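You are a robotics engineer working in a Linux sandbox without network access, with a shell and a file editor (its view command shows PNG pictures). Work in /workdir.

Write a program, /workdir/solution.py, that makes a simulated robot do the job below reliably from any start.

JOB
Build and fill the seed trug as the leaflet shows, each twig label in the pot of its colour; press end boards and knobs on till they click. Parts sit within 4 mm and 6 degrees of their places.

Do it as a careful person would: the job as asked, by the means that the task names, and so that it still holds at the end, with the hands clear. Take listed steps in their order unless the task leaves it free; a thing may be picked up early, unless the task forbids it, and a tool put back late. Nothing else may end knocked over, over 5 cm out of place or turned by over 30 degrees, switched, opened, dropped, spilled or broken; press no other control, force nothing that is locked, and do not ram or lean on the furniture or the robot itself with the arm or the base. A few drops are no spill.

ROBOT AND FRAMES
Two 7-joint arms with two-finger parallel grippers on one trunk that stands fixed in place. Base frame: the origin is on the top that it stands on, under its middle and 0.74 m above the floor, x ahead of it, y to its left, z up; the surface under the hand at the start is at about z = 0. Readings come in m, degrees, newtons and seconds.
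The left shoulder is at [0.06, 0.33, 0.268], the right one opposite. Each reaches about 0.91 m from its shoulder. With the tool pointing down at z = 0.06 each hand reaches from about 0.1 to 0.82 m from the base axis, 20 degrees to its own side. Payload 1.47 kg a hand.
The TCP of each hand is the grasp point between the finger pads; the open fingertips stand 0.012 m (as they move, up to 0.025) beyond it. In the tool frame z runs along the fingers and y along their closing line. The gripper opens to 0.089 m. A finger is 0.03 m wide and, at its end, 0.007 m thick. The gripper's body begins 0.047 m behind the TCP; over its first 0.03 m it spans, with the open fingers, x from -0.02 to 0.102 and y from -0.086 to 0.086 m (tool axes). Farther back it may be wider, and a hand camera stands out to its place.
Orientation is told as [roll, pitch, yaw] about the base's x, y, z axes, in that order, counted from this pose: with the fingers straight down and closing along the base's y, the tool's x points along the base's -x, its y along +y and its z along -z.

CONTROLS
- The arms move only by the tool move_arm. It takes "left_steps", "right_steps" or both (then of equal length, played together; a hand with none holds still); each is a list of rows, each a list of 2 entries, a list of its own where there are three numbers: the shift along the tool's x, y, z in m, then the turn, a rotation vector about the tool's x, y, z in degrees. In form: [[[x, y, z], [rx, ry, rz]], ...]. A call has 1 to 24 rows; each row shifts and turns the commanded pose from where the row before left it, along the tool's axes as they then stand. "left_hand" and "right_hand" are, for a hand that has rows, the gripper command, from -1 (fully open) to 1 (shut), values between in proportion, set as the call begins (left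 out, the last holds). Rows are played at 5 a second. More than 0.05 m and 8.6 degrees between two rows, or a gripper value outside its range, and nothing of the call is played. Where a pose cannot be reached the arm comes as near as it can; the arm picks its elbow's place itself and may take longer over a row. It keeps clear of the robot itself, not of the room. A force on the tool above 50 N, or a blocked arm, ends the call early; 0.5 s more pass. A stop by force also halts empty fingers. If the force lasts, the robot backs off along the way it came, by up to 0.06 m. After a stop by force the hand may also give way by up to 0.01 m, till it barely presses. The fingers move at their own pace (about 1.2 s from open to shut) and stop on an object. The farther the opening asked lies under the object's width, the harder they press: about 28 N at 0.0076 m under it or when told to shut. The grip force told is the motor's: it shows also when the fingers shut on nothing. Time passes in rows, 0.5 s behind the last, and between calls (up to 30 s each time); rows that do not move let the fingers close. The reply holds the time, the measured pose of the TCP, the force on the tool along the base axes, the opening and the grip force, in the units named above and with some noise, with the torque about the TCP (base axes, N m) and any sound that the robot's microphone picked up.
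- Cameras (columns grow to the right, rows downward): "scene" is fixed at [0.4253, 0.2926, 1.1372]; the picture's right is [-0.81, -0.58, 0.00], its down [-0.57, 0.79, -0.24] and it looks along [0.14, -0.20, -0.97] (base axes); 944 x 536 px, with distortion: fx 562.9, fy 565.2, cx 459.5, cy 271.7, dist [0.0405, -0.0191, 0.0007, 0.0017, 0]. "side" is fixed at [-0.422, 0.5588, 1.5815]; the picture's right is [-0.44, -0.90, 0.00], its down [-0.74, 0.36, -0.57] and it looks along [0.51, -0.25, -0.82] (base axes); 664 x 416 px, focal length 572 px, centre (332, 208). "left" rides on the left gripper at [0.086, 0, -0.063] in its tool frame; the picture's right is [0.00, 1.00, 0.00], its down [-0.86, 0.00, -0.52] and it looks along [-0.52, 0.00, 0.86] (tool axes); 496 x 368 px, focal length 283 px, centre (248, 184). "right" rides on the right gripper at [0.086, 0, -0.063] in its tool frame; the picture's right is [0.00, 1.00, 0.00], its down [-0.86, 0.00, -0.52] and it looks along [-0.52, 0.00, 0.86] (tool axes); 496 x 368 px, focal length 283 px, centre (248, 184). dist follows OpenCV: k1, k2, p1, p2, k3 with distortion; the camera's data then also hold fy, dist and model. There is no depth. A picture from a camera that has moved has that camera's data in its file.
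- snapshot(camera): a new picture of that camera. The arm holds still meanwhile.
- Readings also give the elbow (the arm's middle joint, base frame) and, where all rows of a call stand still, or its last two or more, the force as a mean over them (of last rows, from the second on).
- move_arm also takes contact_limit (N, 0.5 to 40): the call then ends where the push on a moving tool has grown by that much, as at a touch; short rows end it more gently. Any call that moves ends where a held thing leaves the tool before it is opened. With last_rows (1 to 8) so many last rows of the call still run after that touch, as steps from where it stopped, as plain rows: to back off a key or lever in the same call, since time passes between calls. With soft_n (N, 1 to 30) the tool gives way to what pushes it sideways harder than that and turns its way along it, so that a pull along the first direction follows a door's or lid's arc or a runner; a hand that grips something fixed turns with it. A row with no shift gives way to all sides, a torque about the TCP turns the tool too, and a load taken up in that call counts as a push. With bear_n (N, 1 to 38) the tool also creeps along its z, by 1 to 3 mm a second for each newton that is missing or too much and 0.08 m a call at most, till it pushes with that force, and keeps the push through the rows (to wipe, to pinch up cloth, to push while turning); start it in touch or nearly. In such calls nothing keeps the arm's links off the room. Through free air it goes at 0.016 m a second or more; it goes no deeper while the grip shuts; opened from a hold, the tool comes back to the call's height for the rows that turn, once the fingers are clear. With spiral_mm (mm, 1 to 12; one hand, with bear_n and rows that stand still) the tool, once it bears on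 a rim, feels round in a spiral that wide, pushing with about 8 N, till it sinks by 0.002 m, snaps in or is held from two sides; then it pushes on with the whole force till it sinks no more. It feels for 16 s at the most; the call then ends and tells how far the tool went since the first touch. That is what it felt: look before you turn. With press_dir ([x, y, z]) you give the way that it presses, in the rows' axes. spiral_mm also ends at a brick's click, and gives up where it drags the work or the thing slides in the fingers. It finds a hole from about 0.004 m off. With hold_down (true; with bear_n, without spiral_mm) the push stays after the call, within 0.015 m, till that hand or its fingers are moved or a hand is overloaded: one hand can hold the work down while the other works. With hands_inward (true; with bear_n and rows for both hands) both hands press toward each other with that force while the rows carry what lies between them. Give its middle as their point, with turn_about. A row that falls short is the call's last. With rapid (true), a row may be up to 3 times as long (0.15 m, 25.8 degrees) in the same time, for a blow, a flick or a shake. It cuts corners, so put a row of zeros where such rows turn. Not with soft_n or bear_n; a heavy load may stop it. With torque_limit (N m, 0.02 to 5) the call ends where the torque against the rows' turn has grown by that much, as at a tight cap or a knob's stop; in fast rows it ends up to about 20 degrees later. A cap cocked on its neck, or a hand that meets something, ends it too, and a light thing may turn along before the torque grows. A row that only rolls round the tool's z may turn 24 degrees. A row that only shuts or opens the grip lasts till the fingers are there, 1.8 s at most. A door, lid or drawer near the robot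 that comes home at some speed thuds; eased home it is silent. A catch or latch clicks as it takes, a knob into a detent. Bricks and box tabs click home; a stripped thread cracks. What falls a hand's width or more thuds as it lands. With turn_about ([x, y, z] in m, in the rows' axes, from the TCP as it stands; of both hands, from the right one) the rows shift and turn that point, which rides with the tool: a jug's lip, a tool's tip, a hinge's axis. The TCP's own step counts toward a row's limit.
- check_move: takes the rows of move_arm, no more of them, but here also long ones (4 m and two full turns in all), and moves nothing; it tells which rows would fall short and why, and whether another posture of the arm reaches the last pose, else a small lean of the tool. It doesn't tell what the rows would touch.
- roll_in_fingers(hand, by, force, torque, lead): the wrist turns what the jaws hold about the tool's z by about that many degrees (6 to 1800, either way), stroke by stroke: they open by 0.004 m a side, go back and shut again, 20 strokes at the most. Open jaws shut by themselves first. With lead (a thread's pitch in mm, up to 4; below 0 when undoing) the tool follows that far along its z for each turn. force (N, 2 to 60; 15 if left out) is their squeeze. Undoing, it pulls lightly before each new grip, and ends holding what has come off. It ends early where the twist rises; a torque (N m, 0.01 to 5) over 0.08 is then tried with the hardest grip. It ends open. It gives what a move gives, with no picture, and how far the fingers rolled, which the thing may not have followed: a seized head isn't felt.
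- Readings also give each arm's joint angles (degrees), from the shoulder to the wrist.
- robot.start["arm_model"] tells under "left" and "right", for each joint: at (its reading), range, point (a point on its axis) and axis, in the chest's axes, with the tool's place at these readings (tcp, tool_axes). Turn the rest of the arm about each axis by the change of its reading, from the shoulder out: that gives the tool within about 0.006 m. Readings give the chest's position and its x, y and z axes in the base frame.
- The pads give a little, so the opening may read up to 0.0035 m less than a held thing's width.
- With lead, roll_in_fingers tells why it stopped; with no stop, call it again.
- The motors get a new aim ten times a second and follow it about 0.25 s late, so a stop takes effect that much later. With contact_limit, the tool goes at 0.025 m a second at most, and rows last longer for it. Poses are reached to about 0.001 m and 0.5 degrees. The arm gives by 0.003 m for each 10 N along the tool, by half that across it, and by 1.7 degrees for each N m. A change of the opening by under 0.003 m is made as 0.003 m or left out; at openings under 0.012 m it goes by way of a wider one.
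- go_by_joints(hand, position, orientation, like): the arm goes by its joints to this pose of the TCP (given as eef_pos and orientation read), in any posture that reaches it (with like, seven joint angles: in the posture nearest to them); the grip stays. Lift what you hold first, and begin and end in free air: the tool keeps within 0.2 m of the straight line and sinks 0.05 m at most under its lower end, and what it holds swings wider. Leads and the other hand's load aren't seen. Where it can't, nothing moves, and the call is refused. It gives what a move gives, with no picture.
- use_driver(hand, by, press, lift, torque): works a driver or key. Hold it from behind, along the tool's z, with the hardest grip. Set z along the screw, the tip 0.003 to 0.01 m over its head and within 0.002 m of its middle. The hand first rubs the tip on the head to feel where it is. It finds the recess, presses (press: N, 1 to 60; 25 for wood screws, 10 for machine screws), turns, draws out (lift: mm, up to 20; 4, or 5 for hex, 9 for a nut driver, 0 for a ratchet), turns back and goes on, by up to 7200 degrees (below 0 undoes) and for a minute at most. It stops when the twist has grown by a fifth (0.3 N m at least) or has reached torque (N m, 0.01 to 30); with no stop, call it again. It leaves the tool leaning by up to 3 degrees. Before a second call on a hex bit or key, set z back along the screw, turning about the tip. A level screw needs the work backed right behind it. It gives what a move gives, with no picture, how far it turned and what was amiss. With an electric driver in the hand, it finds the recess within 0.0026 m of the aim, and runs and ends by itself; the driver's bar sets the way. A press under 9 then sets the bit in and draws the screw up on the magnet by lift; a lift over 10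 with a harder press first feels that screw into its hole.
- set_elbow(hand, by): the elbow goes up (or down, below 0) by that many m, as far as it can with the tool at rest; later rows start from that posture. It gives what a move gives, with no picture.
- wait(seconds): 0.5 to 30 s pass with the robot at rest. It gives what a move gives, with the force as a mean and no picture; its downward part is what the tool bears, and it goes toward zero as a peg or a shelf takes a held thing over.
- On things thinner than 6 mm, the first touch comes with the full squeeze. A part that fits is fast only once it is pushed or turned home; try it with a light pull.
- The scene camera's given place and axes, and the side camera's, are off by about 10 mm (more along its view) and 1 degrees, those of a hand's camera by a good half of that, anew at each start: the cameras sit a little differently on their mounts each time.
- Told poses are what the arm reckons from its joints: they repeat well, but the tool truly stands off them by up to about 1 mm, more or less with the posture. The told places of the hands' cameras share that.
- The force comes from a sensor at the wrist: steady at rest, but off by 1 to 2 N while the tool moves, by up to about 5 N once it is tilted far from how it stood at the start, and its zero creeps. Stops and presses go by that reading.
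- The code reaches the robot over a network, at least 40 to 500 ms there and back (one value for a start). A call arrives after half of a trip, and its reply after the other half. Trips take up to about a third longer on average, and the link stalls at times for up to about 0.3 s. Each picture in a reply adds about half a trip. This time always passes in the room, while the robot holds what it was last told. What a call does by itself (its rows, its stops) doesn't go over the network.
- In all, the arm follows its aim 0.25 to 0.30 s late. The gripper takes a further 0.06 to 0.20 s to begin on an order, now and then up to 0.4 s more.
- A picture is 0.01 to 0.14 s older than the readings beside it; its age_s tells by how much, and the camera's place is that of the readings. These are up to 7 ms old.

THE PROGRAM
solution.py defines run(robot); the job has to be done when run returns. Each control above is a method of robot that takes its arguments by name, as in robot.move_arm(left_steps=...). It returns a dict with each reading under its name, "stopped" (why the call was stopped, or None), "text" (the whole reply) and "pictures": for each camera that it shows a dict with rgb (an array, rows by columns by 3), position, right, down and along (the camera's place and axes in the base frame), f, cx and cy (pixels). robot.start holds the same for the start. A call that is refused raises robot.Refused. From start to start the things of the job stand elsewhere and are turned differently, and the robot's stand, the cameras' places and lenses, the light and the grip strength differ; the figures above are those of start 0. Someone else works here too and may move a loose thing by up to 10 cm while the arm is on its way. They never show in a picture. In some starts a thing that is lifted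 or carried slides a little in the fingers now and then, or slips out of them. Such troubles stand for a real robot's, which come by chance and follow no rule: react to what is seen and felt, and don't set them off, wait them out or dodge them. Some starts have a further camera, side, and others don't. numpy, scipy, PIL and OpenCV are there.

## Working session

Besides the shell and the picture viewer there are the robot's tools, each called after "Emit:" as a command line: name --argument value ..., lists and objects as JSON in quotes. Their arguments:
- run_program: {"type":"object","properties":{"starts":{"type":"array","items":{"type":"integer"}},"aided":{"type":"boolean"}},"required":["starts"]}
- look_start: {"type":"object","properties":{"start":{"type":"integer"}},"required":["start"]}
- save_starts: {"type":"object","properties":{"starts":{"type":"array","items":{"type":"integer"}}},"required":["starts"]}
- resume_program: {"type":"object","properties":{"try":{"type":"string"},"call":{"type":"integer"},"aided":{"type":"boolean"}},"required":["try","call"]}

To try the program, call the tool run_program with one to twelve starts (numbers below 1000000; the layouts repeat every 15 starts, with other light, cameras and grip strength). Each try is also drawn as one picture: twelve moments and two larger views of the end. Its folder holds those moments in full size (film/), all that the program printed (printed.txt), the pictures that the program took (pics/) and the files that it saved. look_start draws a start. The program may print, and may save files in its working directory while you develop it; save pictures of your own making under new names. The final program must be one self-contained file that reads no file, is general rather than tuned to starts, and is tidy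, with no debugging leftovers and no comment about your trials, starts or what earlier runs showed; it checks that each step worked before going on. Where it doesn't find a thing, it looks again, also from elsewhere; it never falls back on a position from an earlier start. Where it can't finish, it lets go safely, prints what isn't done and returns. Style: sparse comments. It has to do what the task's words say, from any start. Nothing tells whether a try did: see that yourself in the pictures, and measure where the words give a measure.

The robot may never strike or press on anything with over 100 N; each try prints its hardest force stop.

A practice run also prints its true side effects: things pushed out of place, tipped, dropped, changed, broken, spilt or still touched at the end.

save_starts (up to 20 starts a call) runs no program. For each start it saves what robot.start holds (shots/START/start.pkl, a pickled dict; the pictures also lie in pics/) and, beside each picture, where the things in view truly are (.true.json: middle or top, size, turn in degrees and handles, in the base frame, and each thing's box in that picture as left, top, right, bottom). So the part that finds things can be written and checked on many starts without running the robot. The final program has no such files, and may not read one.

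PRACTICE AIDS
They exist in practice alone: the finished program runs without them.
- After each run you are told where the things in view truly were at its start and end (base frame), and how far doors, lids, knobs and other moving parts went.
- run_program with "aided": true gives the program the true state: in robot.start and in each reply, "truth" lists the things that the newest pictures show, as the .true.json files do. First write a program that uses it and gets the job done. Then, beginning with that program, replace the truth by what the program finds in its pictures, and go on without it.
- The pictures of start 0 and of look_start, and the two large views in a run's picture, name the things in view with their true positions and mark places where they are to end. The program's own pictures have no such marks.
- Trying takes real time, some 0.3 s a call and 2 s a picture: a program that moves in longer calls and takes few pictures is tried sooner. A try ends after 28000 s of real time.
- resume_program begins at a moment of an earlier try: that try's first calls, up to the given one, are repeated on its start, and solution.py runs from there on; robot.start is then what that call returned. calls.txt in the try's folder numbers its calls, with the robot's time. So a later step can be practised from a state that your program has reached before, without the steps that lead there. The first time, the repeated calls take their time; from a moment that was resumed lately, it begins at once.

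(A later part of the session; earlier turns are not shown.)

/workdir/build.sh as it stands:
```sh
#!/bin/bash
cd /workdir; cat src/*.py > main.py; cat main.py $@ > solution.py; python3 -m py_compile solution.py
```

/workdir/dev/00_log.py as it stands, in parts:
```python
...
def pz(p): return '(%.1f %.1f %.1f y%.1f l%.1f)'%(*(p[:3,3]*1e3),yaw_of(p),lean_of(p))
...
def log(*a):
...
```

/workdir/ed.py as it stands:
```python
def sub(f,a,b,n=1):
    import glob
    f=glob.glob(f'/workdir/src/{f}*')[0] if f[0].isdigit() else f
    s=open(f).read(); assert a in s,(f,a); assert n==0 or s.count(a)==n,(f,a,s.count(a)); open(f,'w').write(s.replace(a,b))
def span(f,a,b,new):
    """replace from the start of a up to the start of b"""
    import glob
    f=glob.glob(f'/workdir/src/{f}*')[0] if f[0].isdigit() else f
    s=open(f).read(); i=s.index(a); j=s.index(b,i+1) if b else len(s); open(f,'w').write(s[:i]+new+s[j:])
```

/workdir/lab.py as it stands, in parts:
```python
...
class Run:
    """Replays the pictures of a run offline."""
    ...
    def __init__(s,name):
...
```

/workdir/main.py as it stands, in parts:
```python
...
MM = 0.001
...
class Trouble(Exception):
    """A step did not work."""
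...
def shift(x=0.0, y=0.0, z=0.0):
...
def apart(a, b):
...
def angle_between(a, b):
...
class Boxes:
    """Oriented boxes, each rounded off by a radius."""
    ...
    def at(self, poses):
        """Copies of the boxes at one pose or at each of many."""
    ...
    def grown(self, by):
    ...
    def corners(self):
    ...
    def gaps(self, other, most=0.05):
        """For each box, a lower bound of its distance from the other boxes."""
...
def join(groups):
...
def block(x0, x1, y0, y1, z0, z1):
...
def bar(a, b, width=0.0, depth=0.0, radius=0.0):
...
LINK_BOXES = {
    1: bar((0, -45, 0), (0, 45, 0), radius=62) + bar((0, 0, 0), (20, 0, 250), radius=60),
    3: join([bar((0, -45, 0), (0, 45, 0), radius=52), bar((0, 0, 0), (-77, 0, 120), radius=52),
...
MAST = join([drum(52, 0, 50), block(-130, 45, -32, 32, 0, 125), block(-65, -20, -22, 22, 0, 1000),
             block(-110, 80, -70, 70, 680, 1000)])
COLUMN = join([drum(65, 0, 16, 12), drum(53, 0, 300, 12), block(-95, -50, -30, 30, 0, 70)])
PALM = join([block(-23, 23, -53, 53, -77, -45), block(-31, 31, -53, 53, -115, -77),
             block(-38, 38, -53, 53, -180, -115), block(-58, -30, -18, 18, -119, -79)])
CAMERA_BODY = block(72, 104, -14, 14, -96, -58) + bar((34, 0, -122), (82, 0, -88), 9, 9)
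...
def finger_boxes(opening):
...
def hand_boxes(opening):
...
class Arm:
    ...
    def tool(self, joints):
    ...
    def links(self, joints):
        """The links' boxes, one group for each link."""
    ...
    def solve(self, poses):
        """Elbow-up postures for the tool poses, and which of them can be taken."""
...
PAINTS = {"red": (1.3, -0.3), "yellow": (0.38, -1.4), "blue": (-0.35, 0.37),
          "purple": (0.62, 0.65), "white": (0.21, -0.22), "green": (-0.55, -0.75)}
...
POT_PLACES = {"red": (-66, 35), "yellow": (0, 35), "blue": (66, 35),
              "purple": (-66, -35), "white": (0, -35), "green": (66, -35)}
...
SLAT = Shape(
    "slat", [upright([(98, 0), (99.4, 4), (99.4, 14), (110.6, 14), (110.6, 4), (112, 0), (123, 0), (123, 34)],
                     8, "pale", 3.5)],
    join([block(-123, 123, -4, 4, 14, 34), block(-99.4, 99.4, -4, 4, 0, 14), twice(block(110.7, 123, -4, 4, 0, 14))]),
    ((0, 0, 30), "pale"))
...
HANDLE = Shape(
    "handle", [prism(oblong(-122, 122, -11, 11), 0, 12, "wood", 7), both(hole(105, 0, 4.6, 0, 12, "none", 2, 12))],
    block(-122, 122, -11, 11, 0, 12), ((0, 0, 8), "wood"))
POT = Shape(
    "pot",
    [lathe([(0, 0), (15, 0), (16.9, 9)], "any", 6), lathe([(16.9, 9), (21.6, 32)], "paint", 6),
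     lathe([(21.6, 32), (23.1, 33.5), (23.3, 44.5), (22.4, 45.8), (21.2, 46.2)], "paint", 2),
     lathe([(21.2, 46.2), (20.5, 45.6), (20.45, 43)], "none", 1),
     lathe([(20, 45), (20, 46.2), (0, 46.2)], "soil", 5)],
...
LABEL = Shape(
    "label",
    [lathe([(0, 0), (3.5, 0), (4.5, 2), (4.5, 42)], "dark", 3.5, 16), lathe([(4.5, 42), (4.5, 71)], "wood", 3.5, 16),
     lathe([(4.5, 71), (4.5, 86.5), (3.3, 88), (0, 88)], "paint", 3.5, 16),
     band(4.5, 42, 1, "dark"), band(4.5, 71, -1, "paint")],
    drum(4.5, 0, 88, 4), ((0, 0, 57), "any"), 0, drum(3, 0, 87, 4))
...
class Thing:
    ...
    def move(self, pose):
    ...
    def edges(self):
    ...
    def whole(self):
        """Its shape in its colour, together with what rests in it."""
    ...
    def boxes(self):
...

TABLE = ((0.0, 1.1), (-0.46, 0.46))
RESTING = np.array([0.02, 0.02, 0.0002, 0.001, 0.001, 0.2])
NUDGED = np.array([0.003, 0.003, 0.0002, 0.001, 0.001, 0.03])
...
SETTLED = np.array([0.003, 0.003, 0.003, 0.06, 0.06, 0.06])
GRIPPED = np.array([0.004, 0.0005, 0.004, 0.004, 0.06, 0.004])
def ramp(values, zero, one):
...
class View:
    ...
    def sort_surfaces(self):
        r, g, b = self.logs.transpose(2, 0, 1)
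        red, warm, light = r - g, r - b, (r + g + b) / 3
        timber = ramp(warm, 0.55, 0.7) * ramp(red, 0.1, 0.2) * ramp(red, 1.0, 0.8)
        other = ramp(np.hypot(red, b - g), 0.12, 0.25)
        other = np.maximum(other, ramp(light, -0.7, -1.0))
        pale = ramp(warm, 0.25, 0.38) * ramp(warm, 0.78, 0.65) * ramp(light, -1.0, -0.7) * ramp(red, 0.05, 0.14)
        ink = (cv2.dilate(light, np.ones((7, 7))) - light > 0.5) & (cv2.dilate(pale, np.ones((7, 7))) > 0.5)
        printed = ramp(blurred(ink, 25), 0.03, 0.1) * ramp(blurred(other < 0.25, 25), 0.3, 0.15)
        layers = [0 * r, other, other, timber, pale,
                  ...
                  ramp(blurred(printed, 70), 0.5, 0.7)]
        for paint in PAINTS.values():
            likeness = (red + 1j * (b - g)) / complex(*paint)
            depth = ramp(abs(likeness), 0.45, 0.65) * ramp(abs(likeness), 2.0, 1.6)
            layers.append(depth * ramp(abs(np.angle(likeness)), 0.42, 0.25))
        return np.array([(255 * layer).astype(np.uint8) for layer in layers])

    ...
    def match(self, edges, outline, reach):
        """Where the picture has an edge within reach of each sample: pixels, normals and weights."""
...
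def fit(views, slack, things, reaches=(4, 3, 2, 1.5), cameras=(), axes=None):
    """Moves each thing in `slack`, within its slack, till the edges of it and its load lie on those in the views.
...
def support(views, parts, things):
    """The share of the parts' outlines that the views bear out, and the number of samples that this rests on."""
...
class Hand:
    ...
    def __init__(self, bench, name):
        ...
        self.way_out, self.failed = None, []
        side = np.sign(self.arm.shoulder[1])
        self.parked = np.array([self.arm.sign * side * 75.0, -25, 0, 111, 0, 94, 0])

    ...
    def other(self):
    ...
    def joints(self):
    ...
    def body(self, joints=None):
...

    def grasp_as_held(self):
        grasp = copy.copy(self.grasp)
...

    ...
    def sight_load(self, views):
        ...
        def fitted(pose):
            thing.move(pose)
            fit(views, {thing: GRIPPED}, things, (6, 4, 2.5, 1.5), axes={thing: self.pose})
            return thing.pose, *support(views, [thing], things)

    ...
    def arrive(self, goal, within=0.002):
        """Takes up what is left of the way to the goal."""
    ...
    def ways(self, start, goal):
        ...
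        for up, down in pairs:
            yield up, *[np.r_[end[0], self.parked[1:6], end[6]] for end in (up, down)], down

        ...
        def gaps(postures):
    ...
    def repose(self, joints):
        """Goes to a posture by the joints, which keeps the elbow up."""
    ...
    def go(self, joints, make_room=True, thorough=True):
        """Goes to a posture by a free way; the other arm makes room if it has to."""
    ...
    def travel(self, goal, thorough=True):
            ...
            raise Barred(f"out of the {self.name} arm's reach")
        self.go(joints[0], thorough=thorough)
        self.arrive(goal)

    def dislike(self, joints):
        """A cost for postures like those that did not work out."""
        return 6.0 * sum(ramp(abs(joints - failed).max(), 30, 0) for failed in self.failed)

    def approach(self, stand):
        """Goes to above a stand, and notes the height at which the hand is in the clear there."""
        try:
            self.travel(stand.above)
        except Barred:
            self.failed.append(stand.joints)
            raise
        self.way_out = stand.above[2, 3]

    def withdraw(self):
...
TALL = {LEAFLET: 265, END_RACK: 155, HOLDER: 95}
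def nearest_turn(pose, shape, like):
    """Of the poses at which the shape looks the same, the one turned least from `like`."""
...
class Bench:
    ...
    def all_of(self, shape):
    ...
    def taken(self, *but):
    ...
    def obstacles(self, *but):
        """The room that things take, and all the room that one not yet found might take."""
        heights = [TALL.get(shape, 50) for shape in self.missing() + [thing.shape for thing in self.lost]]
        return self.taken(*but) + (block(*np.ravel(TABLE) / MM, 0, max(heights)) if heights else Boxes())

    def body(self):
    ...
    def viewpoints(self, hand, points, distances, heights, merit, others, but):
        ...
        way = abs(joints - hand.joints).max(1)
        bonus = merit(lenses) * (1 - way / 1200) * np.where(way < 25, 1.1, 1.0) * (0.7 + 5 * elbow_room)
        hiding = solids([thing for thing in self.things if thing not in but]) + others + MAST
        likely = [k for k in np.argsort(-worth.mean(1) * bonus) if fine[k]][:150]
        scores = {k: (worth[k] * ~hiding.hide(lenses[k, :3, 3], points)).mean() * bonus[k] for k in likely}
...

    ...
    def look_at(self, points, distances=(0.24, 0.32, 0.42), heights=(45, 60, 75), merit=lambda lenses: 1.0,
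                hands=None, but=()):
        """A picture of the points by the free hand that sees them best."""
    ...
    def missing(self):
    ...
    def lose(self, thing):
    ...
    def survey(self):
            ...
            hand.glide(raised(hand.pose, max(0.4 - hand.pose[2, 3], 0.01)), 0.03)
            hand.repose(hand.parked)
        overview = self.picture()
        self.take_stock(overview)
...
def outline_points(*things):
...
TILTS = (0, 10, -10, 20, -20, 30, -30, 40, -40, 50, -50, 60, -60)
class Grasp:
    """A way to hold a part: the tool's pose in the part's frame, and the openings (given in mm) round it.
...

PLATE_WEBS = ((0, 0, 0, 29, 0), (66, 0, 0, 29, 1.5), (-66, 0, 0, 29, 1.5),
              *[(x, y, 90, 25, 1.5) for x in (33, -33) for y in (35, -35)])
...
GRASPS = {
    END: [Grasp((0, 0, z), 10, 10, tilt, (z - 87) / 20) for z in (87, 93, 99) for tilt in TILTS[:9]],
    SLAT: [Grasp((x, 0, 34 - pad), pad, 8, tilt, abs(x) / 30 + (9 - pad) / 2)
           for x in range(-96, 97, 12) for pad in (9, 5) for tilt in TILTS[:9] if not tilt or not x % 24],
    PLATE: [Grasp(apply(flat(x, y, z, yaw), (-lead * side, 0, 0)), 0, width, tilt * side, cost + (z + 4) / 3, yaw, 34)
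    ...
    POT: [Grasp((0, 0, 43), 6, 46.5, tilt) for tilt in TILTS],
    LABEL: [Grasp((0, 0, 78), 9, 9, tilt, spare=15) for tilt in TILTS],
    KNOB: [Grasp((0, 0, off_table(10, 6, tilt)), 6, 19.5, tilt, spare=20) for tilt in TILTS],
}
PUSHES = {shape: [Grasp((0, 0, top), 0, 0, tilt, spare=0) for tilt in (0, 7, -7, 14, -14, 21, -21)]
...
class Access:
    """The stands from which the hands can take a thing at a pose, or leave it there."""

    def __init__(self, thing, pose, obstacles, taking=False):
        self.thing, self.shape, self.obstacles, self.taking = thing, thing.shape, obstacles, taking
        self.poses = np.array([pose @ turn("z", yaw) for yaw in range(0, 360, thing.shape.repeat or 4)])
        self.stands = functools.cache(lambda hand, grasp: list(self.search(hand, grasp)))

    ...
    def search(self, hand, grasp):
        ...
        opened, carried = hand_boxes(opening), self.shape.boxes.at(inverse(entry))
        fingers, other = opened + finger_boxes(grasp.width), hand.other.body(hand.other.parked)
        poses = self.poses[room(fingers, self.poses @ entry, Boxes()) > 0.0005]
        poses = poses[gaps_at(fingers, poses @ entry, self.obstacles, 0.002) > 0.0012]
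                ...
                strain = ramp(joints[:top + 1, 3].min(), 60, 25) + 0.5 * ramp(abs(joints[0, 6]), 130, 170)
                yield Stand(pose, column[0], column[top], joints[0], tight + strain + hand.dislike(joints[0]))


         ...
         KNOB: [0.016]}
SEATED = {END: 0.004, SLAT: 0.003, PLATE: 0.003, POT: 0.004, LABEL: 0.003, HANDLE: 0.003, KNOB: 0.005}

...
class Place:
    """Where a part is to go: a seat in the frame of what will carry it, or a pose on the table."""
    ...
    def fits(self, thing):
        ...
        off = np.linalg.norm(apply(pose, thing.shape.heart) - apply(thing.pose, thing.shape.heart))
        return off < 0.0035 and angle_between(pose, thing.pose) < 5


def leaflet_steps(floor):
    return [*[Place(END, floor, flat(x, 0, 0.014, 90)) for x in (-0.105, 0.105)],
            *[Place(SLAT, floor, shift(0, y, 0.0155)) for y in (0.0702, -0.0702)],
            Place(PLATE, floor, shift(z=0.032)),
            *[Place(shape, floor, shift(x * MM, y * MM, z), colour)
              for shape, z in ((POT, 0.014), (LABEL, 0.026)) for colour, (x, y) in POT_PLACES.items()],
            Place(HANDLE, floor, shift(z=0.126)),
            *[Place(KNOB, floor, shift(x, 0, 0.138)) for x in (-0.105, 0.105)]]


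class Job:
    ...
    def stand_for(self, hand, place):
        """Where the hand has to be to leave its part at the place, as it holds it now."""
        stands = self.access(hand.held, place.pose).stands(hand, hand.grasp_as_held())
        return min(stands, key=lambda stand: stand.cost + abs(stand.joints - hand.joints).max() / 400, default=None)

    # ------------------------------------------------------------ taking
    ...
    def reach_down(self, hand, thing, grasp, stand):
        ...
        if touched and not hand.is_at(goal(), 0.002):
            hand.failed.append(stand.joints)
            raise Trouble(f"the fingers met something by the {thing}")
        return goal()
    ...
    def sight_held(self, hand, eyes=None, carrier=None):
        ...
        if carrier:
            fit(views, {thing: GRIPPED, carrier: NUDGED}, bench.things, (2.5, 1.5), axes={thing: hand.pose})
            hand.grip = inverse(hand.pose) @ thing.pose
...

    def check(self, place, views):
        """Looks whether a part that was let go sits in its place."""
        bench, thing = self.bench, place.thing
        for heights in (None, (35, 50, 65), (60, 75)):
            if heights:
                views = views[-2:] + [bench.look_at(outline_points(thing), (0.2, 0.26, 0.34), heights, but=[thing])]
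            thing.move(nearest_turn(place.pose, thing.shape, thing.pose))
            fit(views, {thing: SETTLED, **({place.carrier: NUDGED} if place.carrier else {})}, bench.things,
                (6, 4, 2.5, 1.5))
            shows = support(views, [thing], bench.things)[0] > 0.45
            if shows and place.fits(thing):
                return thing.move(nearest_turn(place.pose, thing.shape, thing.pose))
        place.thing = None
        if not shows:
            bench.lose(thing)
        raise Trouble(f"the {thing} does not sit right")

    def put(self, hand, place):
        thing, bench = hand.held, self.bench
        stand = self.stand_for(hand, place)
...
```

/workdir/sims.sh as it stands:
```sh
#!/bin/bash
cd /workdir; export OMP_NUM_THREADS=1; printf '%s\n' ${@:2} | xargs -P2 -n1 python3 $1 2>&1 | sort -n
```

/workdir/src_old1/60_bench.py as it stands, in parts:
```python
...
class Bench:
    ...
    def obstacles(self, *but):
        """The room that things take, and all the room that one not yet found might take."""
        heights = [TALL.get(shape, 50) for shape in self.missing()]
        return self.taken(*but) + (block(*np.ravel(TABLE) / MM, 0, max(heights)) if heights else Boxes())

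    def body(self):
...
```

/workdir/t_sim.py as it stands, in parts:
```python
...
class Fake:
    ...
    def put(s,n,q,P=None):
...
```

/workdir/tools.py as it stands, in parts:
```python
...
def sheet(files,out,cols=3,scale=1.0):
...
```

```bash
cd /workdir; grep -E "plan_for|HELD" runs/022_start44/log.txt | grep "purple pot" | cut -c1-120 | sed 's/ cpu.*//; s/ sup.*//' | head -24; grep -E "plan_for|HELD" runs/022_start39/log.txt | grep "red pot" | cut -c1-120 | sed 's/ cpu.*//; s/ sup.*//'| head -12;  grep -E "plan_for|HELD" runs/022_start{37,41}/log.txt | grep "knob" | cut -c1-150 | sed 's/ cpu.*//; s/ sup.*//; s/runs.022_start//; s/.log.txt//'
```

```text
263 plan_for purple pot right tilt 0 cost 3.0 (155.4 186.2 0.0 y6.2 l0.0) 
272 HELD purple pot slide [-0.5 -0.1 -0.8 | -0.1 0.6 0.0]
287 HELD purple pot slide [-0.6 -0.1 -0.8 | -0.1 0.4 0.0]
290 HELD purple pot slide [-1.0 -0.2 -0.8 | -0.0 0.4 0.0]
295 plan_for purple pot right tilt 0 cost 2.9 (395.0 0.0 0.0 y-23.2 l0.0) 
304 HELD purple pot slide [-0.7 -0.2 -0.7 | -0.0 0.8 0.0]
313 HELD purple pot slide [-1.1 -0.2 -0.9 | -0.0 0.7 0.0]
316 HELD purple pot slide [-0.9 -0.2 -1.0 | -0.0 0.6 -0.0]
322 plan_for purple pot right tilt 0 cost 2.9 (385.0 60.0 0.0 y-7.5 l0.0) 
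331 HELD purple pot slide [0.0 -0.2 -1.0 | -0.0 0.8 0.0]
339 HELD purple pot slide [-0.2 -0.0 -1.3 | -0.0 0.8 0.0]
342 HELD purple pot slide [-0.5 -0.1 -1.3 | -0.0 0.7 0.0]
347 plan_for purple pot right tilt 0 cost 2.9 (355.0 115.0 0.0 y-1.0 l0.0) 
357 HELD purple pot slide [-0.5 -0.0 -0.8 | 0.1 0.9 -0.0]
363 HELD purple pot slide [-0.7 -0.1 -1.1 | 0.1 0.8 0.0]
366 HELD purple pot slide [-0.9 -0.2 -1.1 | 0.1 0.9 -0.0]
371 plan_for purple pot right tilt 0 cost 2.9 (300.0 165.0 0.0 y0.2 l0.0) 
380 HELD purple pot slide [-0.4 -0.1 0.1 | 0.0 0.9 0.0]
387 HELD purple pot slide [-0.2 0.1 -0.3 | 0.0 1.0 0.0]
390 HELD purple pot slide [-0.5 0.1 0.9 | -0.0 0.6 0.0]
170 plan_for red pot left tilt 0 cost 3.0 (663.3 201.5 0.1 y-3.4 l0.0) 
179 HELD red pot slide [-0.3 0.1 -0.8 | -0.0 0.5 -0.0]
191 HELD red pot slide [-0.5 0.4 -0.4 | -0.0 0.5 -0.0]
194 HELD red pot slide [-0.9 0.3 -0.4 | -0.0 0.5 -0.0]
199 plan_for red pot left tilt 0 cost 2.9 (655.0 310.0 0.0 y-165.9 l0.0) 
208 HELD red pot slide [0.3 0.2 -1.7 | -0.1 0.8 0.0]
219 HELD red pot slide [1.1 0.0 -1.6 | -0.1 0.8 0.0]
222 HELD red pot slide [0.8 0.0 -2.0 | -0.1 0.8 0.0]
228 plan_for red pot left tilt 0 cost 2.9 (490.0 145.0 -0.0 y161.0 l0.0) 
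237 HELD red pot slide [0.2 -0.0 -0.4 | -0.1 0.7 0.0]
247 HELD red pot slide [0.4 0.4 -0.2 | -0.2 0.8 0.0]
250 HELD red pot slide [0.1 0.6 -0.2 | -0.2 0.5 -0.0]
37:566 plan_for knob left tilt 0 cost 1.8 (428.7 -30.8 0.1 y-2.0 l0.0) 
37:579 HELD knob slide [-0.6 -0.2 0.2 | 0.0 0.8 0.0]
37:590 HELD knob slide [-0.0 -0.4 0.1 | 0.0 1.0 -0.0]
37:593 HELD knob slide [0.0 -0.3 0.1 | 0.0 0.6 -0.0]
37:609 plan_for knob left tilt 10 cost 3.1 (325.2 -156.0 0.0 y0.1 l0.0) 
37:625 HELD knob slide [0.8 -0.1 -1.2 | 0.0 0.4 0.0]
37:632 HELD knob slide [0.3 -0.2 -0.4 | 0.0 1.8 -0.0]
37:635 HELD knob slide [-0.2 -0.2 -0.7 | 0.0 2.8 -0.0]
37:641 plan_for knob right tilt 0 cost 1.9 (445.0 20.0 0.0 y96.0 l0.0) 
37:653 HELD knob slide [-0.3 0.0 -0.0 | -0.0 0.9 0.0]
37:659 HELD knob slide [0.9 0.0 -0.4 | -0.0 0.3 -0.0]
37:662 HELD knob slide [1.1 0.2 -0.6 | -0.0 0.1 0.0]
41:554 plan_for knob left tilt 0 cost 1.7 (532.2 177.0 -0.1 y0.7 l0.0) 
41:564 HELD knob slide [-1.1 0.2 0.9 | -0.0 -0.2 -0.0]
41:573 HELD knob slide [0.1 0.2 0.2 | -0.0 0.4 -0.0]
41:576 HELD knob slide [-0.1 0.3 0.2 | -0.0 1.2 -0.0]
41:584 plan_for knob left tilt 20 cost 4.5 (657.6 307.7 -0.1 y-4.6 l0.0) 
41:596 HELD knob slide [-4.3 0.0 4.3 | -0.0 0.0 -0.0]
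41:601 HELD knob slide [-0.0 -0.4 -0.8 | 0.0 4.7 -0.0]
41:609 HELD knob slide [-0.2 0.2 -1.1 | -0.0 5.3 0.0]
41:612 HELD knob slide [-1.9 0.1 -0.4 | -0.0 9.9 0.0]
41:615 HELD knob slide [-1.8 -0.1 -0.4 | 0.0 10.1 0.0]
41:620 plan_for knob right tilt 0 cost 1.8 (550.0 -310.0 0.0 y-20.0 l0.0) 
41:635 HELD knob slide [-0.3 -0.1 0.2 | 0.0 1.0 -0.0]
41:643 HELD knob slide [-2.3 -0.2 0.1 | 0.0 3.4 0.0]
41:646 HELD knob slide [-2.7 -0.1 1.0 | 0.0 3.4 0.0]
```

```bash
cd /workdir; cat > t_x.py <<'E'
from lab import *
import re
r=Run('022_start37'); b=r.bench; H={h.name[0]:h for h in b.hands}
for f in sorted(glob.glob('runs/0[12][0-9]*/log.txt')):
    q={}; seen=[]
    for l in open(f):
        m=re.match(r' *(\d+) +\. (\w+) ([lr]) .* w([\d.]+) q (\[[^\]]*\])',l)
        if not m: continue
        q[m[3]]=(np.array(eval(m[5]),float),float(m[4])/1e3)
        if 'would meet' in l and len(q)==2:
            h=H[m[3]]; o=h.other; Q,w=q[m[3]]; Qo,wo=q[o.name[0]]; P=h.arm.tool(Q)[0]
            if any(apart(P,p)<.03 for p in seen): continue
            seen.append(P)
            mine=dict(zip(['l1','l3','l4','l5'],h.arm.links(Q)),fing=finger_boxes(w).at(P),palm=PALM.at(P),cam=CAMERA_BODY.at(P))
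            th=dict(zip(['l1','l3','l4','l5'],o.arm.links(Qo)),col=o.arm.column,hand=hand_boxes(wo).at(o.arm.tool(Qo)),mast=MAST,own=h.arm.column)
            g=sorted((a.gaps(c,.2).min(),k,j) for k,a in mine.items() for j,c in th.items() if (k,j)!=('l1','own'))[:3]
            print(f[5:16],m[1],m[3],(P[:3,3]*1e3).round().astype(int),'parked' if abs(Qo-o.parked).max()<8 else 'out',' '.join('%s-%s %.0f'%(k,j,x*1e3) for x,k,j in g),re.search('would meet[^|(]*',l)[0][11:50])
E
python3 t_x.py | tail -40
```

```text
022_start35 204 l [  17 -115  125] parked l5-l1 24 l4-mast 28 l5-mast 37 the other arm; short by 0.004 m and 0.0
022_start37 249 r [209 258 152] parked palm-l1 22 l5-l1 64 palm-col 70 the other arm; short by 0.008 m and 4.0
022_start37 261 r [148 225 175] parked palm-l1 9 fing-col 48 palm-col 49 the other arm; short by 0.005 m and 0.0
022_start37 294 r [122 147 196] parked cam-l1 26 l5-mast 38 l4-mast 53 the other arm; short by 0.006 m and 1.0
022_start41 197 l [ 124 -183  202] parked palm-l1 42 fing-l1 50 palm-col 64 the other arm; short by 0.007 m and 4.0
022_start41 522 r [113 162 122] parked l5-l1 25 palm-l1 38 fing-col 44 the other arm; short by 0.008 m and 1.0
022_start41 528 r [149 161 104] parked l5-l1 26 palm-l1 29 l3-mast 40 the other arm; short by 0.005 m and 5.0
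022_start42 643 l [ 220 -230   89] parked l5-l1 36 palm-l1 43 l4-l1 60 the other arm; short by 0.013 m and 1.0
```

```bash
cd /workdir; grep -h REFUSED runs/0{19,20,22}*/log.txt | sed -E 's/^ *[0-9]+ //; s/[0-9.]+/N/g' | sort | uniq -c | cut -c1-260; grep -B1 -A2 REFUSED runs/02[02]*/log.txt | sed 's/runs.0//; s/.log.txt//; s/_start/_/' | cut -c1-130 | head -40; grep -hoE "miss[0-9]+" runs/02[02]*/log.txt | cut -c5- | awk '{b=int($1/10)*10; c[b]++} END{for(k in c) print k,c[k]}' | sort -n | tr '\n' ';'
```

```text
     22 REFUSED go_by_joints it found no way there; nothing moved
      1 REFUSED move_arm row N steps farther than a row can; nothing moved
20_33-483   . go_b l 0  t1014 [560.8, -95.0, 197.7] F [-0.1, 0.6, -0.7] w88.8 q [32, 42, 2, 63, 18, 77, -82] miss1 
20_33:484 REFUSED go_by_joints it found no way there; nothing moved
20_33-485   . move l 19  t1019 [369.0, -180.5, 197.2] F [-0.1, 0.4, -0.5] w88.8 q [39, 39, 16, 70, 15, 85, -105]  
20_33-486   . move l 18  t1023 [181.9, -195.6, 204.9] F [0.1, 0.4, -0.5] w88.8 q [46, 36, 27, 78, 14, 91, -126]  
--
20_33-570   . go_b l 0  t1190 [147.9, 654.5, 409.7] F [0.1, -0.2, -1.5] w55.2 q [-72, -25, -2, 111, -1, 94, 1] miss3 
20_33:571 REFUSED go_by_joints it found no way there; nothing moved
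20_33-572   . move r 18  t1194 [297.3, 87.3, 249.8] F [0.2, 1.3, -0.9] w62.3 q [45, -10, 20, 129, -16, 46, -46]  
20_33-573   . move r 18  t1199 [273.4, 187.6, 205.7] F [0.0, 0.9, -1.0] w62.3 q [48, 14, 22, 107, -10, 53, 26]  
20_33-574   . move r 18  t1203 [224.1, 274.7, 130.6] F [0.1, 0.7, -1.5] w62.3 q [61, 36, 15, 85, 1, 59, 94]  
20_33:575 REFUSED go_by_joints it found no way there; nothing moved
20_33-576   . move r 4  t1205 [223.7, 275.1, 131.3] F [0.0, 0.9, -1.1] w62.8 q [60, 36, 15, 86, 2, 58, 94]  
20_33-577 PIC right
--
22_36- 62   . move r 1 right=0.41 t168 [479.8, 27.9, 210.9] F [0.4, 0.0, 0.6] w26.0 q [21, 4, 9, 139, -51, -14, -141]  
22_36: 63 REFUSED go_by_joints it found no way there; nothing moved
22_36- 64   . move r 20  t174 [571.1, -72.1, 222.8] F [0.3, 0.0, 0.1] w26.0 q [25, 3, 1, 129, -33, 14, -86]  
22_36- 65   . move r 19  t178 [573.3, -147.3, 232.3] F [0.4, 0.2, 0.4] w26.0 q [24, 3, -2, 119, -16, 41, -35]  
--
22_37-246   . go_b r 0  t479 [426.7, 191.7, 237.0] F [0.1, -0.3, 0.4] w62.4 q [54, 37, 2, 63, -2, 82, -17] miss2 
22_37:247 REFUSED go_by_joints it found no way there; nothing moved
22_37-248   . move r 20  t484 [269.6, 257.3, 179.6] F [-0.1, -0.2, 0.5] w62.4 q [68, 27, -1, 90, 13, 57, 52]  
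22_37-249   . move r 19  t486 [210.6, 259.2, 159.0] F [0.0, 0.0, 0.5] w62.4 q [74, 24, -2, 101, 18, 47, 79]  right hand out of rea
22_37:250 REFUSED go_by_joints it found no way there; nothing moved
22_37-251   . move r 13  t487 [210.9, 259.3, 159.2] F [0.0, -0.2, 0.6] w62.4 q [74, 24, -2, 101, 18, 47, 79]  right hand out of re
22_37-251 plan_for blue pot right tilt 20 cost 8.5 (138.7 245.1 0.1 y-2.7 l0.0)  cpu3.1
--
22_37-259 HELD blue pot slide [-0.4 0.0 -0.6 | 0.0 1.1 -0.0] sup [[0.92, 36.0]]
22_37:260 REFUSED go_by_joints it found no way there; nothing moved
22_37-261   . move r 8  t506 [145.5, 223.7, 174.3] F [-0.1, -0.1, -0.4] w46.9 q [78, 10, 1, 120, 16, 33, 141]  right hand out of r
22_37-262   . go_b r 0  t509 [360.1, 194.0, 237.8] F [0.0, 0.0, -0.5] w46.9 q [52, 40, 3, 58, 15, 94, 53] miss1 
--
22_37-292   . go_b r 0  t572 [101.7, 122.0, 169.4] F [0.0, 0.0, -0.4] w46.9 q [78, -10, 6, 145, 7, 25, -11] miss7 
22_37:293 REFUSED go_by_joints it found no way there; nothing moved
22_37-294   . move r 21  t574 [123.2, 145.6, 192.1] F [0.0, -0.2, -0.3] w46.9 q [76, -7, 6, 137, 6, 31, -5]  right hand out of rea
22_37:295 REFUSED move_arm row 1 steps farther than a row can; nothing moved
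22_37-296   . go_b r 0  t577 [495.0, 198.7, 358.8] F [-0.1, -0.2, -0.2] w46.9 q [57, 38, -3, 46, -13, 83, 50] miss1 
22_37-297   . go_b r 0  t578 [514.1, 222.2, 198.8] F [0.2, 0.0, -0.1] w46.9 q [57, 43, -3, 65, -14, 60, 56] miss0 
--
22_40-162   . go_b l 0  t346 [145.4, 654.9, 410.3] F [0.3, -0.1, -0.1] w16.7 q [-72, -25, -2, 111, -1, 94, 1] miss2 
0 3220;10 79;20 10;30 2;40 1;50 1;160 1;
```

```bash
cd /workdir; grep -E "left the tool" runs/*/log.txt | sed 's/runs.0//; s/.log.txt//; s/_start/_/' | sed -E 's/F \[[^]]*\]//; s/q \[[^]]*\]//; s/\(the readings.*//' | cut -c1-170; grep -h "slipped" runs/*/printed.txt | sed -E 's/^[0-9]+ //' | cut -c1-80 | sort | uniq -c; for d in runs/*; do n=$(grep -c "bear_=\|insert LEFT" $d/log.txt 2>/dev/null); echo -n "${d#runs/0}:$n "; done | sed 's/_start/_/g' | tr ' ' '\n' | awk -F: '$2>=10{printf "%s ",$1}'
```

```text
15_3:168   . move l 11  t482 [133.0, -193.5, 100.8]  w20.9  hardest press of base, trunk or arm so far: 55 N | stopped in row 6 (left hand): the held thing left the tool;
20_33:433   . move l 11  t925 [130.3, -193.4, 129.4]  w28.8   stopped in row 10 (left hand): the held thing left the tool; the commanded pose is now the measured one
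22_43:206   . move l 11  t464 [800.6, 253.5, 90.9]  w0.0   stopped in row 8 (left hand): the held thing left the tool; the commanded pose is now the measured one
22_43:609   . move r 9  t1309 [851.3, -129.2, 79.2]  w0.0   stopped in row 7 (right hand): the held thing left the tool; the commanded pose is now the measured one
      1 blue pot: the blue pot slipped out of the left hand
      1 handle: the handle slipped out of the right hand
      1 pot plate: the pot plate slipped out of the left hand
      1 the blue pot slipped out of the left hand
15_1 20_30 20_31 20_33 20_34 22_35 22_36 22_37 22_38 22_39 22_40 22_41 22_42 22_43 22_44 
```

```bash
cd /workdir; cat > e.py <<'E'
from ed import *
# walls, margins
sub('20','''1: bar((0, -45, 0), (0, 45, 0), radius=62) + bar((0, 0, 0), (20, 0, 250), radius=60),''',
 '''1: bar((0, -45, 0), (0, 45, 0), radius=75) + bar((0, 0, 0), (20, 0, 250), radius=85),''')
sub('20','''COLUMN = join(''','''WALLS = block(-400, -230, -2000, 2000, 0, 2000) + block(1120, 1300, -2000, 2000, 0, 2000)
COLUMN = join(''')
sub('40','TABLE = ((0.0, 1.1), (-0.46, 0.46))','TABLE = ((-0.14, 1.1), (-0.46, 0.46))')
sub('40','''        for paint in PAINTS.values():
            likeness = (red + 1j * (b - g)) / complex(*paint)
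            depth = ramp(abs(likeness), 0.45, 0.65) * ramp(abs(likeness), 2.0, 1.6)
            layers.append(depth * ramp(abs(np.angle(likeness)), 0.42, 0.25))''',
'''        for paint in PAINTS.values():
            likeness = (red + 1j * (b - g)) / complex(*paint)
            depth = ramp(abs(likeness), 0.45, 0.65) * ramp(abs(likeness), 2.0, 1.6)
            layers.append(depth * ramp(abs(np.angle(likeness)) * min(np.hypot(*paint) + 0.15, 1), 0.42, 0.25))''')
sub('50','''        self.parked = np.array([self.arm.sign * side * 75.0, -25, 0, 111, 0, 94, 0])''',
'''        self.aloft = np.array([self.arm.sign * side * 75.0, -25, 0, 111, 0, 94, 0])
        self.parked = np.array([self.arm.sign * side * 75.0, -2, 0, 115, 0, 67, 0])''')
sub('50','np.r_[end[0], self.parked[1:6], end[6]]','np.r_[end[0], self.aloft[1:6], end[6]]')
sub('50','''        self.go(joints[0], thorough=thorough)
        self.arrive(goal)
''','''        try:
            self.go(joints[0], thorough=thorough)
            self.arrive(goal)
        except Trouble as trouble:
            if thorough or not isinstance(trouble, Barred):
                self.failed.append(joints[0])
            raise
''')
sub('50','''        return 6.0 * sum(ramp(abs(joints - failed).max(), 30, 0) for failed in self.failed)''',
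'''        return 6.0 * sum(ramp(abs(joints - failed).max(-1), 30, 0) for failed in self.failed)''')
sub('50','''        try:
            self.travel(stand.above)
        except Barred:
            self.failed.append(stand.joints)
            raise
        self.way_out''','''        self.travel(stand.above)
        self.way_out''')
sub('70','''strain + hand.dislike(joints[0]))''','''strain + hand.dislike(joints[top]))''')
sub('80','''            hand.failed.append(stand.joints)
''','''            hand.failed.append(hand.arm.solve(stand.above)[0][0])
''')
sub('60','''* (0.7 + 5 * elbow_room)
''','''* (0.7 + 5 * elbow_room)
        bonus /= 1 + hand.dislike(joints)
''')
sub('60','''        heights = [TALL.get(shape, 50) for shape in self.missing() + [thing.shape for thing in self.lost]]
        return self.taken(*but) + (block(*np.ravel(TABLE) / MM, 0, max(heights)) if heights else Boxes())''',
'''        heights = [TALL.get(shape, 50) for shape in self.missing()]
        heights += [max(50, thing.whole().boxes.corners()[..., 2].max() / MM) for thing in self.lost]
        return self.taken(*but) + WALLS + (block(*np.ravel(TABLE) / MM, 0, max(heights)) if heights else Boxes())''')
sub('60','''            hand.repose(hand.parked)
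''','''            hand.repose(hand.aloft)
            hand.repose(hand.parked)
''')
# grip slack
sub('50','''    def grasp_as_held(self):''','''    def grip_slack(self):
        """How far the held part may sit off its grip; the turn of a small one is too hard to see."""
        size = np.ptp(self.held.shape.edges["point"], axis=0).max()
        return GRIPPED * [1, 1, 1, 1, min(size / 0.06, 1) ** 2, 1]

    def grasp_as_held(self):''')
sub('50','{thing: GRIPPED}','{thing: self.grip_slack()}')
sub('80','{thing: GRIPPED, carrier','{thing: hand.grip_slack(), carrier')
# hysteresis
sub('70','''    def __init__(self, thing, pose, obstacles, taking=False):
        self.thing, self.shape, self.obstacles, self.taking = thing, thing.shape, obstacles, taking
''','''    def __init__(self, thing, pose, obstacles, taking=False, grace=0.0):
        self.thing, self.shape, self.taking, self.grace = thing, thing.shape, taking, grace
        self.obstacles = obstacles.grown(-grace)
''')
sub('70','''hand.other.body(hand.other.parked)
''','''hand.other.body(hand.other.parked).grown(-self.grace)
''')
sub('70','''Boxes()) > 0.0005]''','''Boxes()) > 0.0005 - self.grace]''')
sub('80','''        stands = self.access(hand.held, place.pose).stands(hand, hand.grasp_as_held())
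        return min(stands, key=lambda stand: stand.cost + abs(stand.joints - hand.joints).max() / 400, default=None)
''','''        for grace in (0.0, 0.002):
            access = Access(hand.held, place.pose, self.bench.obstacles(hand.held), grace=grace)
            stands = access.stands(hand, hand.grasp_as_held())
            if stands:
                return min(stands, key=lambda stand: stand.cost + abs(stand.joints - hand.joints).max() / 400)
        return None
''')
# labels in their pots
sub('80','LABEL: 0.003, HANDLE','LABEL: 0.008, HANDLE')
sub('80','''        return off < 0.0035 and angle_between(pose, thing.pose) < 5
''','''        leeway = 1.6 if thing.shape is LABEL else 1.0
        return off < 0.0035 * leeway and angle_between(pose, thing.pose) < 5 * leeway
''')
sub('80','''def leaflet_steps(floor):''','''def leaflet_steps(floor, pots):''')
sub('80','''            *[Place(shape, floor, shift(x * MM, y * MM, z), colour)
              for shape, z in ((POT, 0.014), (LABEL, 0.026)) for colour, (x, y) in POT_PLACES.items()],
''','''            *[Place(POT, floor, shift(x * MM, y * MM, 0.014), colour) for colour, (x, y) in POT_PLACES.items()],
            *[Place(LABEL, pots[colour], shift(z=0.012), colour) for colour in POT_PLACES],
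''')
sub('80','leaflet_steps(floor)\n','leaflet_steps(floor, {pot.colour: pot for pot in bench.all_of(POT)})\n')
E
python3 e.py; ./build.sh; python3 - <<'E'
from lab import *
r=Run('022_start37'); h=r.bench.hands[0]
for q in ([-75,-25,0,111,0,94,0],h.parked,[-75,-2,0,120,0,62,0],[-75,0,0,108,0,90,0],[-75,3,0,120,0,57,0],[-75,0,0,115,0,85,0]):
    print(q,pz(h.arm.tool(np.array(q,float))[0]),(h.body(np.array(q,float)).corners().reshape(-1,3).max(0)*1e3).round())
E
```

```text
[-75, -25, 0, 111, 0, 94, 0] (146.9 654.5 410.1 y75.0 l180.0) [234. 759. 714.]
[-75.  -2.   0. 115.   0.  67.   0.] (179.9 777.9 253.4 y75.0 l180.0) [268. 882. 648.]
[-75, -2, 0, 120, 0, 62, 0] (178.2 771.4 223.5 y75.0 l180.0) [266. 875. 638.]
[-75, 0, 0, 108, 0, 90, 0] (163.0 714.5 270.7 y75.0 l162.0) [263. 853. 661.]
[-75, 3, 0, 120, 0, 57, 0] (182.4 787.0 189.5 y75.0 l180.0) [270. 891. 630.]
[-75, 0, 0, 115, 0, 85, 0] (158.9 699.5 228.6 y75.0 l160.0) [262. 847. 643.]
```

```bash
cd /workdir; ls shots | sort -n | tr '\n' ' '; python3 - <<'E'
import glob,cv2,numpy as np
from tools import sheet
from PIL import Image
fs=sorted(glob.glob('shots/*/pics/*side.png'),key=lambda f:int(f.split('/')[1]))
seen=set();ims=[]
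for f in fs:
    n=int(f.split('/')[1])
    if n%15 in seen: continue
    seen.add(n%15); im=cv2.resize(np.array(Image.open(f).convert('RGB')),(380,238)); cv2.putText(im,str(n),(5,20),0,.7,(255,0,0),2); ims.append(im)
print(len(ims)); sheet(ims,'v/a.png',cols=4)
E
```

```text
0 1 2 3 4 5 6 7 8 9 10 11 12 13 14 15
```

View /workdir/v/a.png

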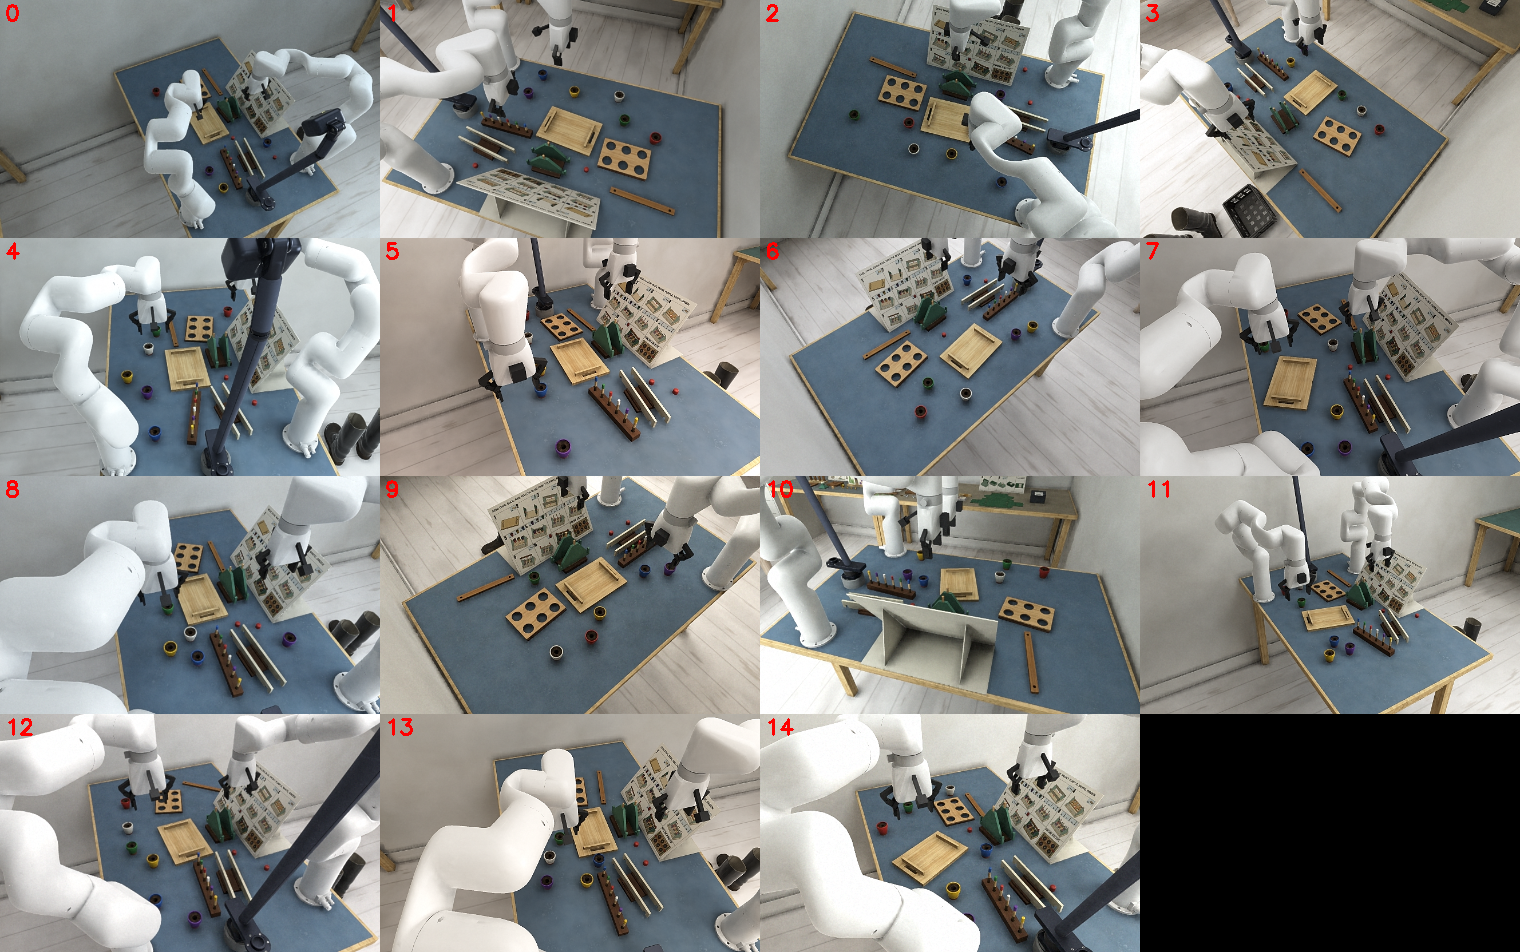

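```bash
cd /workdir; cat > e.py <<'E'
from ed import *
sub('50','-2, 0, 115, 0, 67, 0]','-6, 0, 114, 0, 82, 0]')
span('80','    def check(self, place, views):','    def put(self','''    def check(self, place, views):
        """Looks whether a part that was let go sits in its place, from further sides while there is doubt."""
        bench, thing = self.bench, place.thing
        slack = {thing: SETTLED, **({place.carrier: NUDGED} if place.carrier else {})}
        for heights, enough in ((None, 0.45), ((30, 45), 0.4), ((60, 75), 0.3)):
            if heights:
                with contextlib.suppress(Barred):
                    views = [*views, bench.look_at(outline_points(thing), (0.2, 0.26, 0.34), heights, but=[thing])]
            thing.move(nearest_turn(place.pose, thing.shape, thing.pose))
            fit(views, slack, bench.things, (6, 4, 2.5, 1.5))
            shows = support(views, [thing], bench.things)[0] > enough
            if shows and place.fits(thing):
                return thing.move(nearest_turn(place.pose, thing.shape, thing.pose))
        place.thing = None
        if not shows:
            bench.lose(thing)
        raise Trouble(f"the {thing} does not sit right")

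''')
sub('70','''PLATE_WEBS =''','''def from_the_side(z, height, width, yaw=0.0, spare=16.0):
    """Grasps for a part that lies on its side with its axis this high, to be stood up with a level tool."""
    return [Grasp((0, 0, z), min(6, height - 1.5 - 15.3 * np.sin(np.radians(slant))), width, side * (90 - slant),
                  slant / 8, yaw, spare) for slant in (0, 10, 18) for side in (1, -1)]


PLATE_WEBS =''')
sub('70','''for tilt in TILTS[:9]],
    SLAT''','''for tilt in TILTS[:9]]
    + from_the_side(130, 5, 8, 90),
    SLAT''')
sub('70','''spare=15) for tilt in TILTS],''','''spare=15) for tilt in TILTS] + from_the_side(69, 4.5, 9),''')
sub('70','''spare=20) for tilt in TILTS],''','''spare=20) for tilt in TILTS]
    + from_the_side(18, 9.7, 19.5),''')
E
python3 e.py; ./build.sh; ls worlds | tr '\n' ' '; time ./sims.sh t_sim.py 0 1 2 3 4 5 6 7 8 9 10 11 12 13 14
```

```text
0.pkl 1.pkl 10.pkl 11.pkl 12.pkl 13.pkl 14.pkl 2.pkl 3.pkl 4.pkl 5.pkl 6.pkl 7.pkl 8.pkl 9.pkl 
Still running in the background as job /tmp/bash_jobs.1000/f00b9883126e (pid 7165).
```

```bash
cd /workdir; cat /tmp/bash_jobs.1000/f00b9883126e/std{out,err} | cut -c1-520; cat t_rt.py t_map.py
```

```text
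0.pkl 1.pkl 10.pkl 11.pkl 12.pkl 13.pkl 14.pkl 2.pkl 3.pkl 4.pkl 5.pkl 6.pkl 7.pkl 8.pkl 9.pkl 0: 377 calls 646s robot, 57s cpu | 
1: 369 calls 645s robot, 72s cpu | 
2: 415 calls 723s robot, 249s cpu | green pot left t50 c3.3 VIA (545.0 255.0 ; knob left t50 c8.4; EXPLORE NONE CPU9.3; SAY KNOB: NO FREE WAY FOR THE LEFT ARM x9; knob left t60 c10.5; EXPLORE NONE CPU11.5; knob left t50 c15.9; EXPLORE NONE CPU12.5; knob left t60 c19.0; EXPLORE NONE CPU11.8; knob left t50 c22.8; EXPLORE NONE CPU11.4; knob left t60 c25.5; EXPLORE NONE CPU10.0; knob left t50 c30.7; EXPLORE NONE CPU10.5; knob left t60 c33.3; EXPLORE NONE C
3: 376 calls 658s robot, 62s cpu | 
4: 376 calls 647s robot, 72s cpu | 
5: 368 calls 658s robot, 90s cpu | green pot left t30 c7.5
6: 383 calls 688s robot, 69s cpu | 
7: 406 calls 739s robot, 101s cpu | blue pot right t40 c2.4 VIA (480.0 30.0 0; EXPLORE NONE CPU11.5
8: 392 calls 687s robot, 71s cpu | pot plate right t40 c7.0
9: 366 calls 622s robot, 52s cpu | 
10: 377 calls 670s robot, 62s cpu | handle right t10 c8.5
11: 378 calls 682s robot, 64s cpu | EXPLORE 5 CPU0.1; EXPLORE 8 CPU0.7; knob left t20 c6.4; EXPLORE 4 CPU0.0; EXPLORE 9 CPU0.3
12: 378 calls 661s robot, 71s cpu | handle right t10 c11.5
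13: 385 calls 669s robot, 105s cpu | pot plate left t20 c6.8
14: 385 calls 697s robot, 82s cpu | white pot right t50 c5.2

real	10m59.160s
user	16m59.623s
sys	0m13.781s
from t_sim import *
import collections
class Stop(Exception): pass
def diag(s,goal):
    start=s.joints; tool,ob,other=s.tool_boxes(),s.bench.obstacles(s.held),s.other.body(); ends=s.arm.tool([start,goal])
    q=np.array([start,goal]); w=sys.stdout.write
    w(f'{s.name} held {s.held} other parked {s.other.is_parked()} from {start.round()} {pz(ends[0])} to {goal.round()} {pz(ends[1])}\n')
    w(f' ends room {(1e3*room(tool,ends,ob)).round()} arm {(1e3*s.arm_room(q,ob)).round()} robot {(1e3*s.robot_room(q,tool,other)).round()}\n')
    for nm,e in (('up',start),('down',goal)):
        for u in s.lifted(e)[1:]:
            P=s.between(e,u); T=s.arm.tool(P)
            w(f'  {nm} {pz(T[-1])} room {(1e3*room(tool,T,ob)).round()[:9]} arm {(1e3*s.arm_room(P,ob)).min().round()} rob {(1e3*s.robot_room(P,tool,other)).round()[:9]}\n')
_go=Hand.go
def go(s,j,*a,**k):
    try: _go(s,j,*a,**k)
    except Barred:
        if any(f.name=='go_to_look' for f in lab._tb.extract_stack()): raise
        diag(s,j); raise Stop
Hand.go=go
try: simulate(int(sys.argv[1]))
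except Stop: pass
from lab import *
from layouts import truth
def load(n):
    b=Bench(type('R',(),{'start':dict(ST0)})); d=pickle.load(open(f'worlds/{n}.pkl','rb')); _thaw(b,d); return b
COL={'red':(255,0,0),'yellow':(230,200,0),'blue':(0,0,255),'purple':(160,0,200),'white':(200,200,200),'green':(0,160,0)}
def plan_view(b,S=380,extra=()):
    W,H=int(.96*S),int(1.15*S); im=np.full((H,W,3),255,np.uint8)
    P=lambda p:np.stack([(.48-p[...,1])*S,(1.02-p[...,0])*S],-1).astype(np.int32)
    def dr(bx,c):
        for k in bx.corners(): cv2.polylines(im,[cv2.convexHull(P(k))],True,c,1)
    dr(MAST+b.hands[0].arm.column+b.hands[1].arm.column,(120,120,120))
    for t in b.things: dr(t.boxes(),COL.get(t.colour,{KNOB:(255,0,100),END:(0,100,60),LEAFLET:(180,180,180),FLOOR:(0,0,0)}.get(t.shape,(160,100,30))))
    for bx,c in extra: dr(bx,c)
    return im
if __name__=='__main__':
    ims=[]
    for n in range(15):
        b=load(n); im=plan_view(b,330); cv2.putText(im,str(n),(4,16),0,.6,(0,0,0),2); ims.append(im)
        fl=[t for t in truth(n) if t['name']=='trug floor']; L=b.all_of(LEAFLET)[0]
        print(n,fl and fl[0]['yaw'],pz(b.all_of(FLOOR)[0].pose),pz(L.pose))
    cv2.imwrite('v/a.png',np.vstack([np.hstack(ims[i:i+5]) for i in (0,5,10)])[...,::-1])
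```

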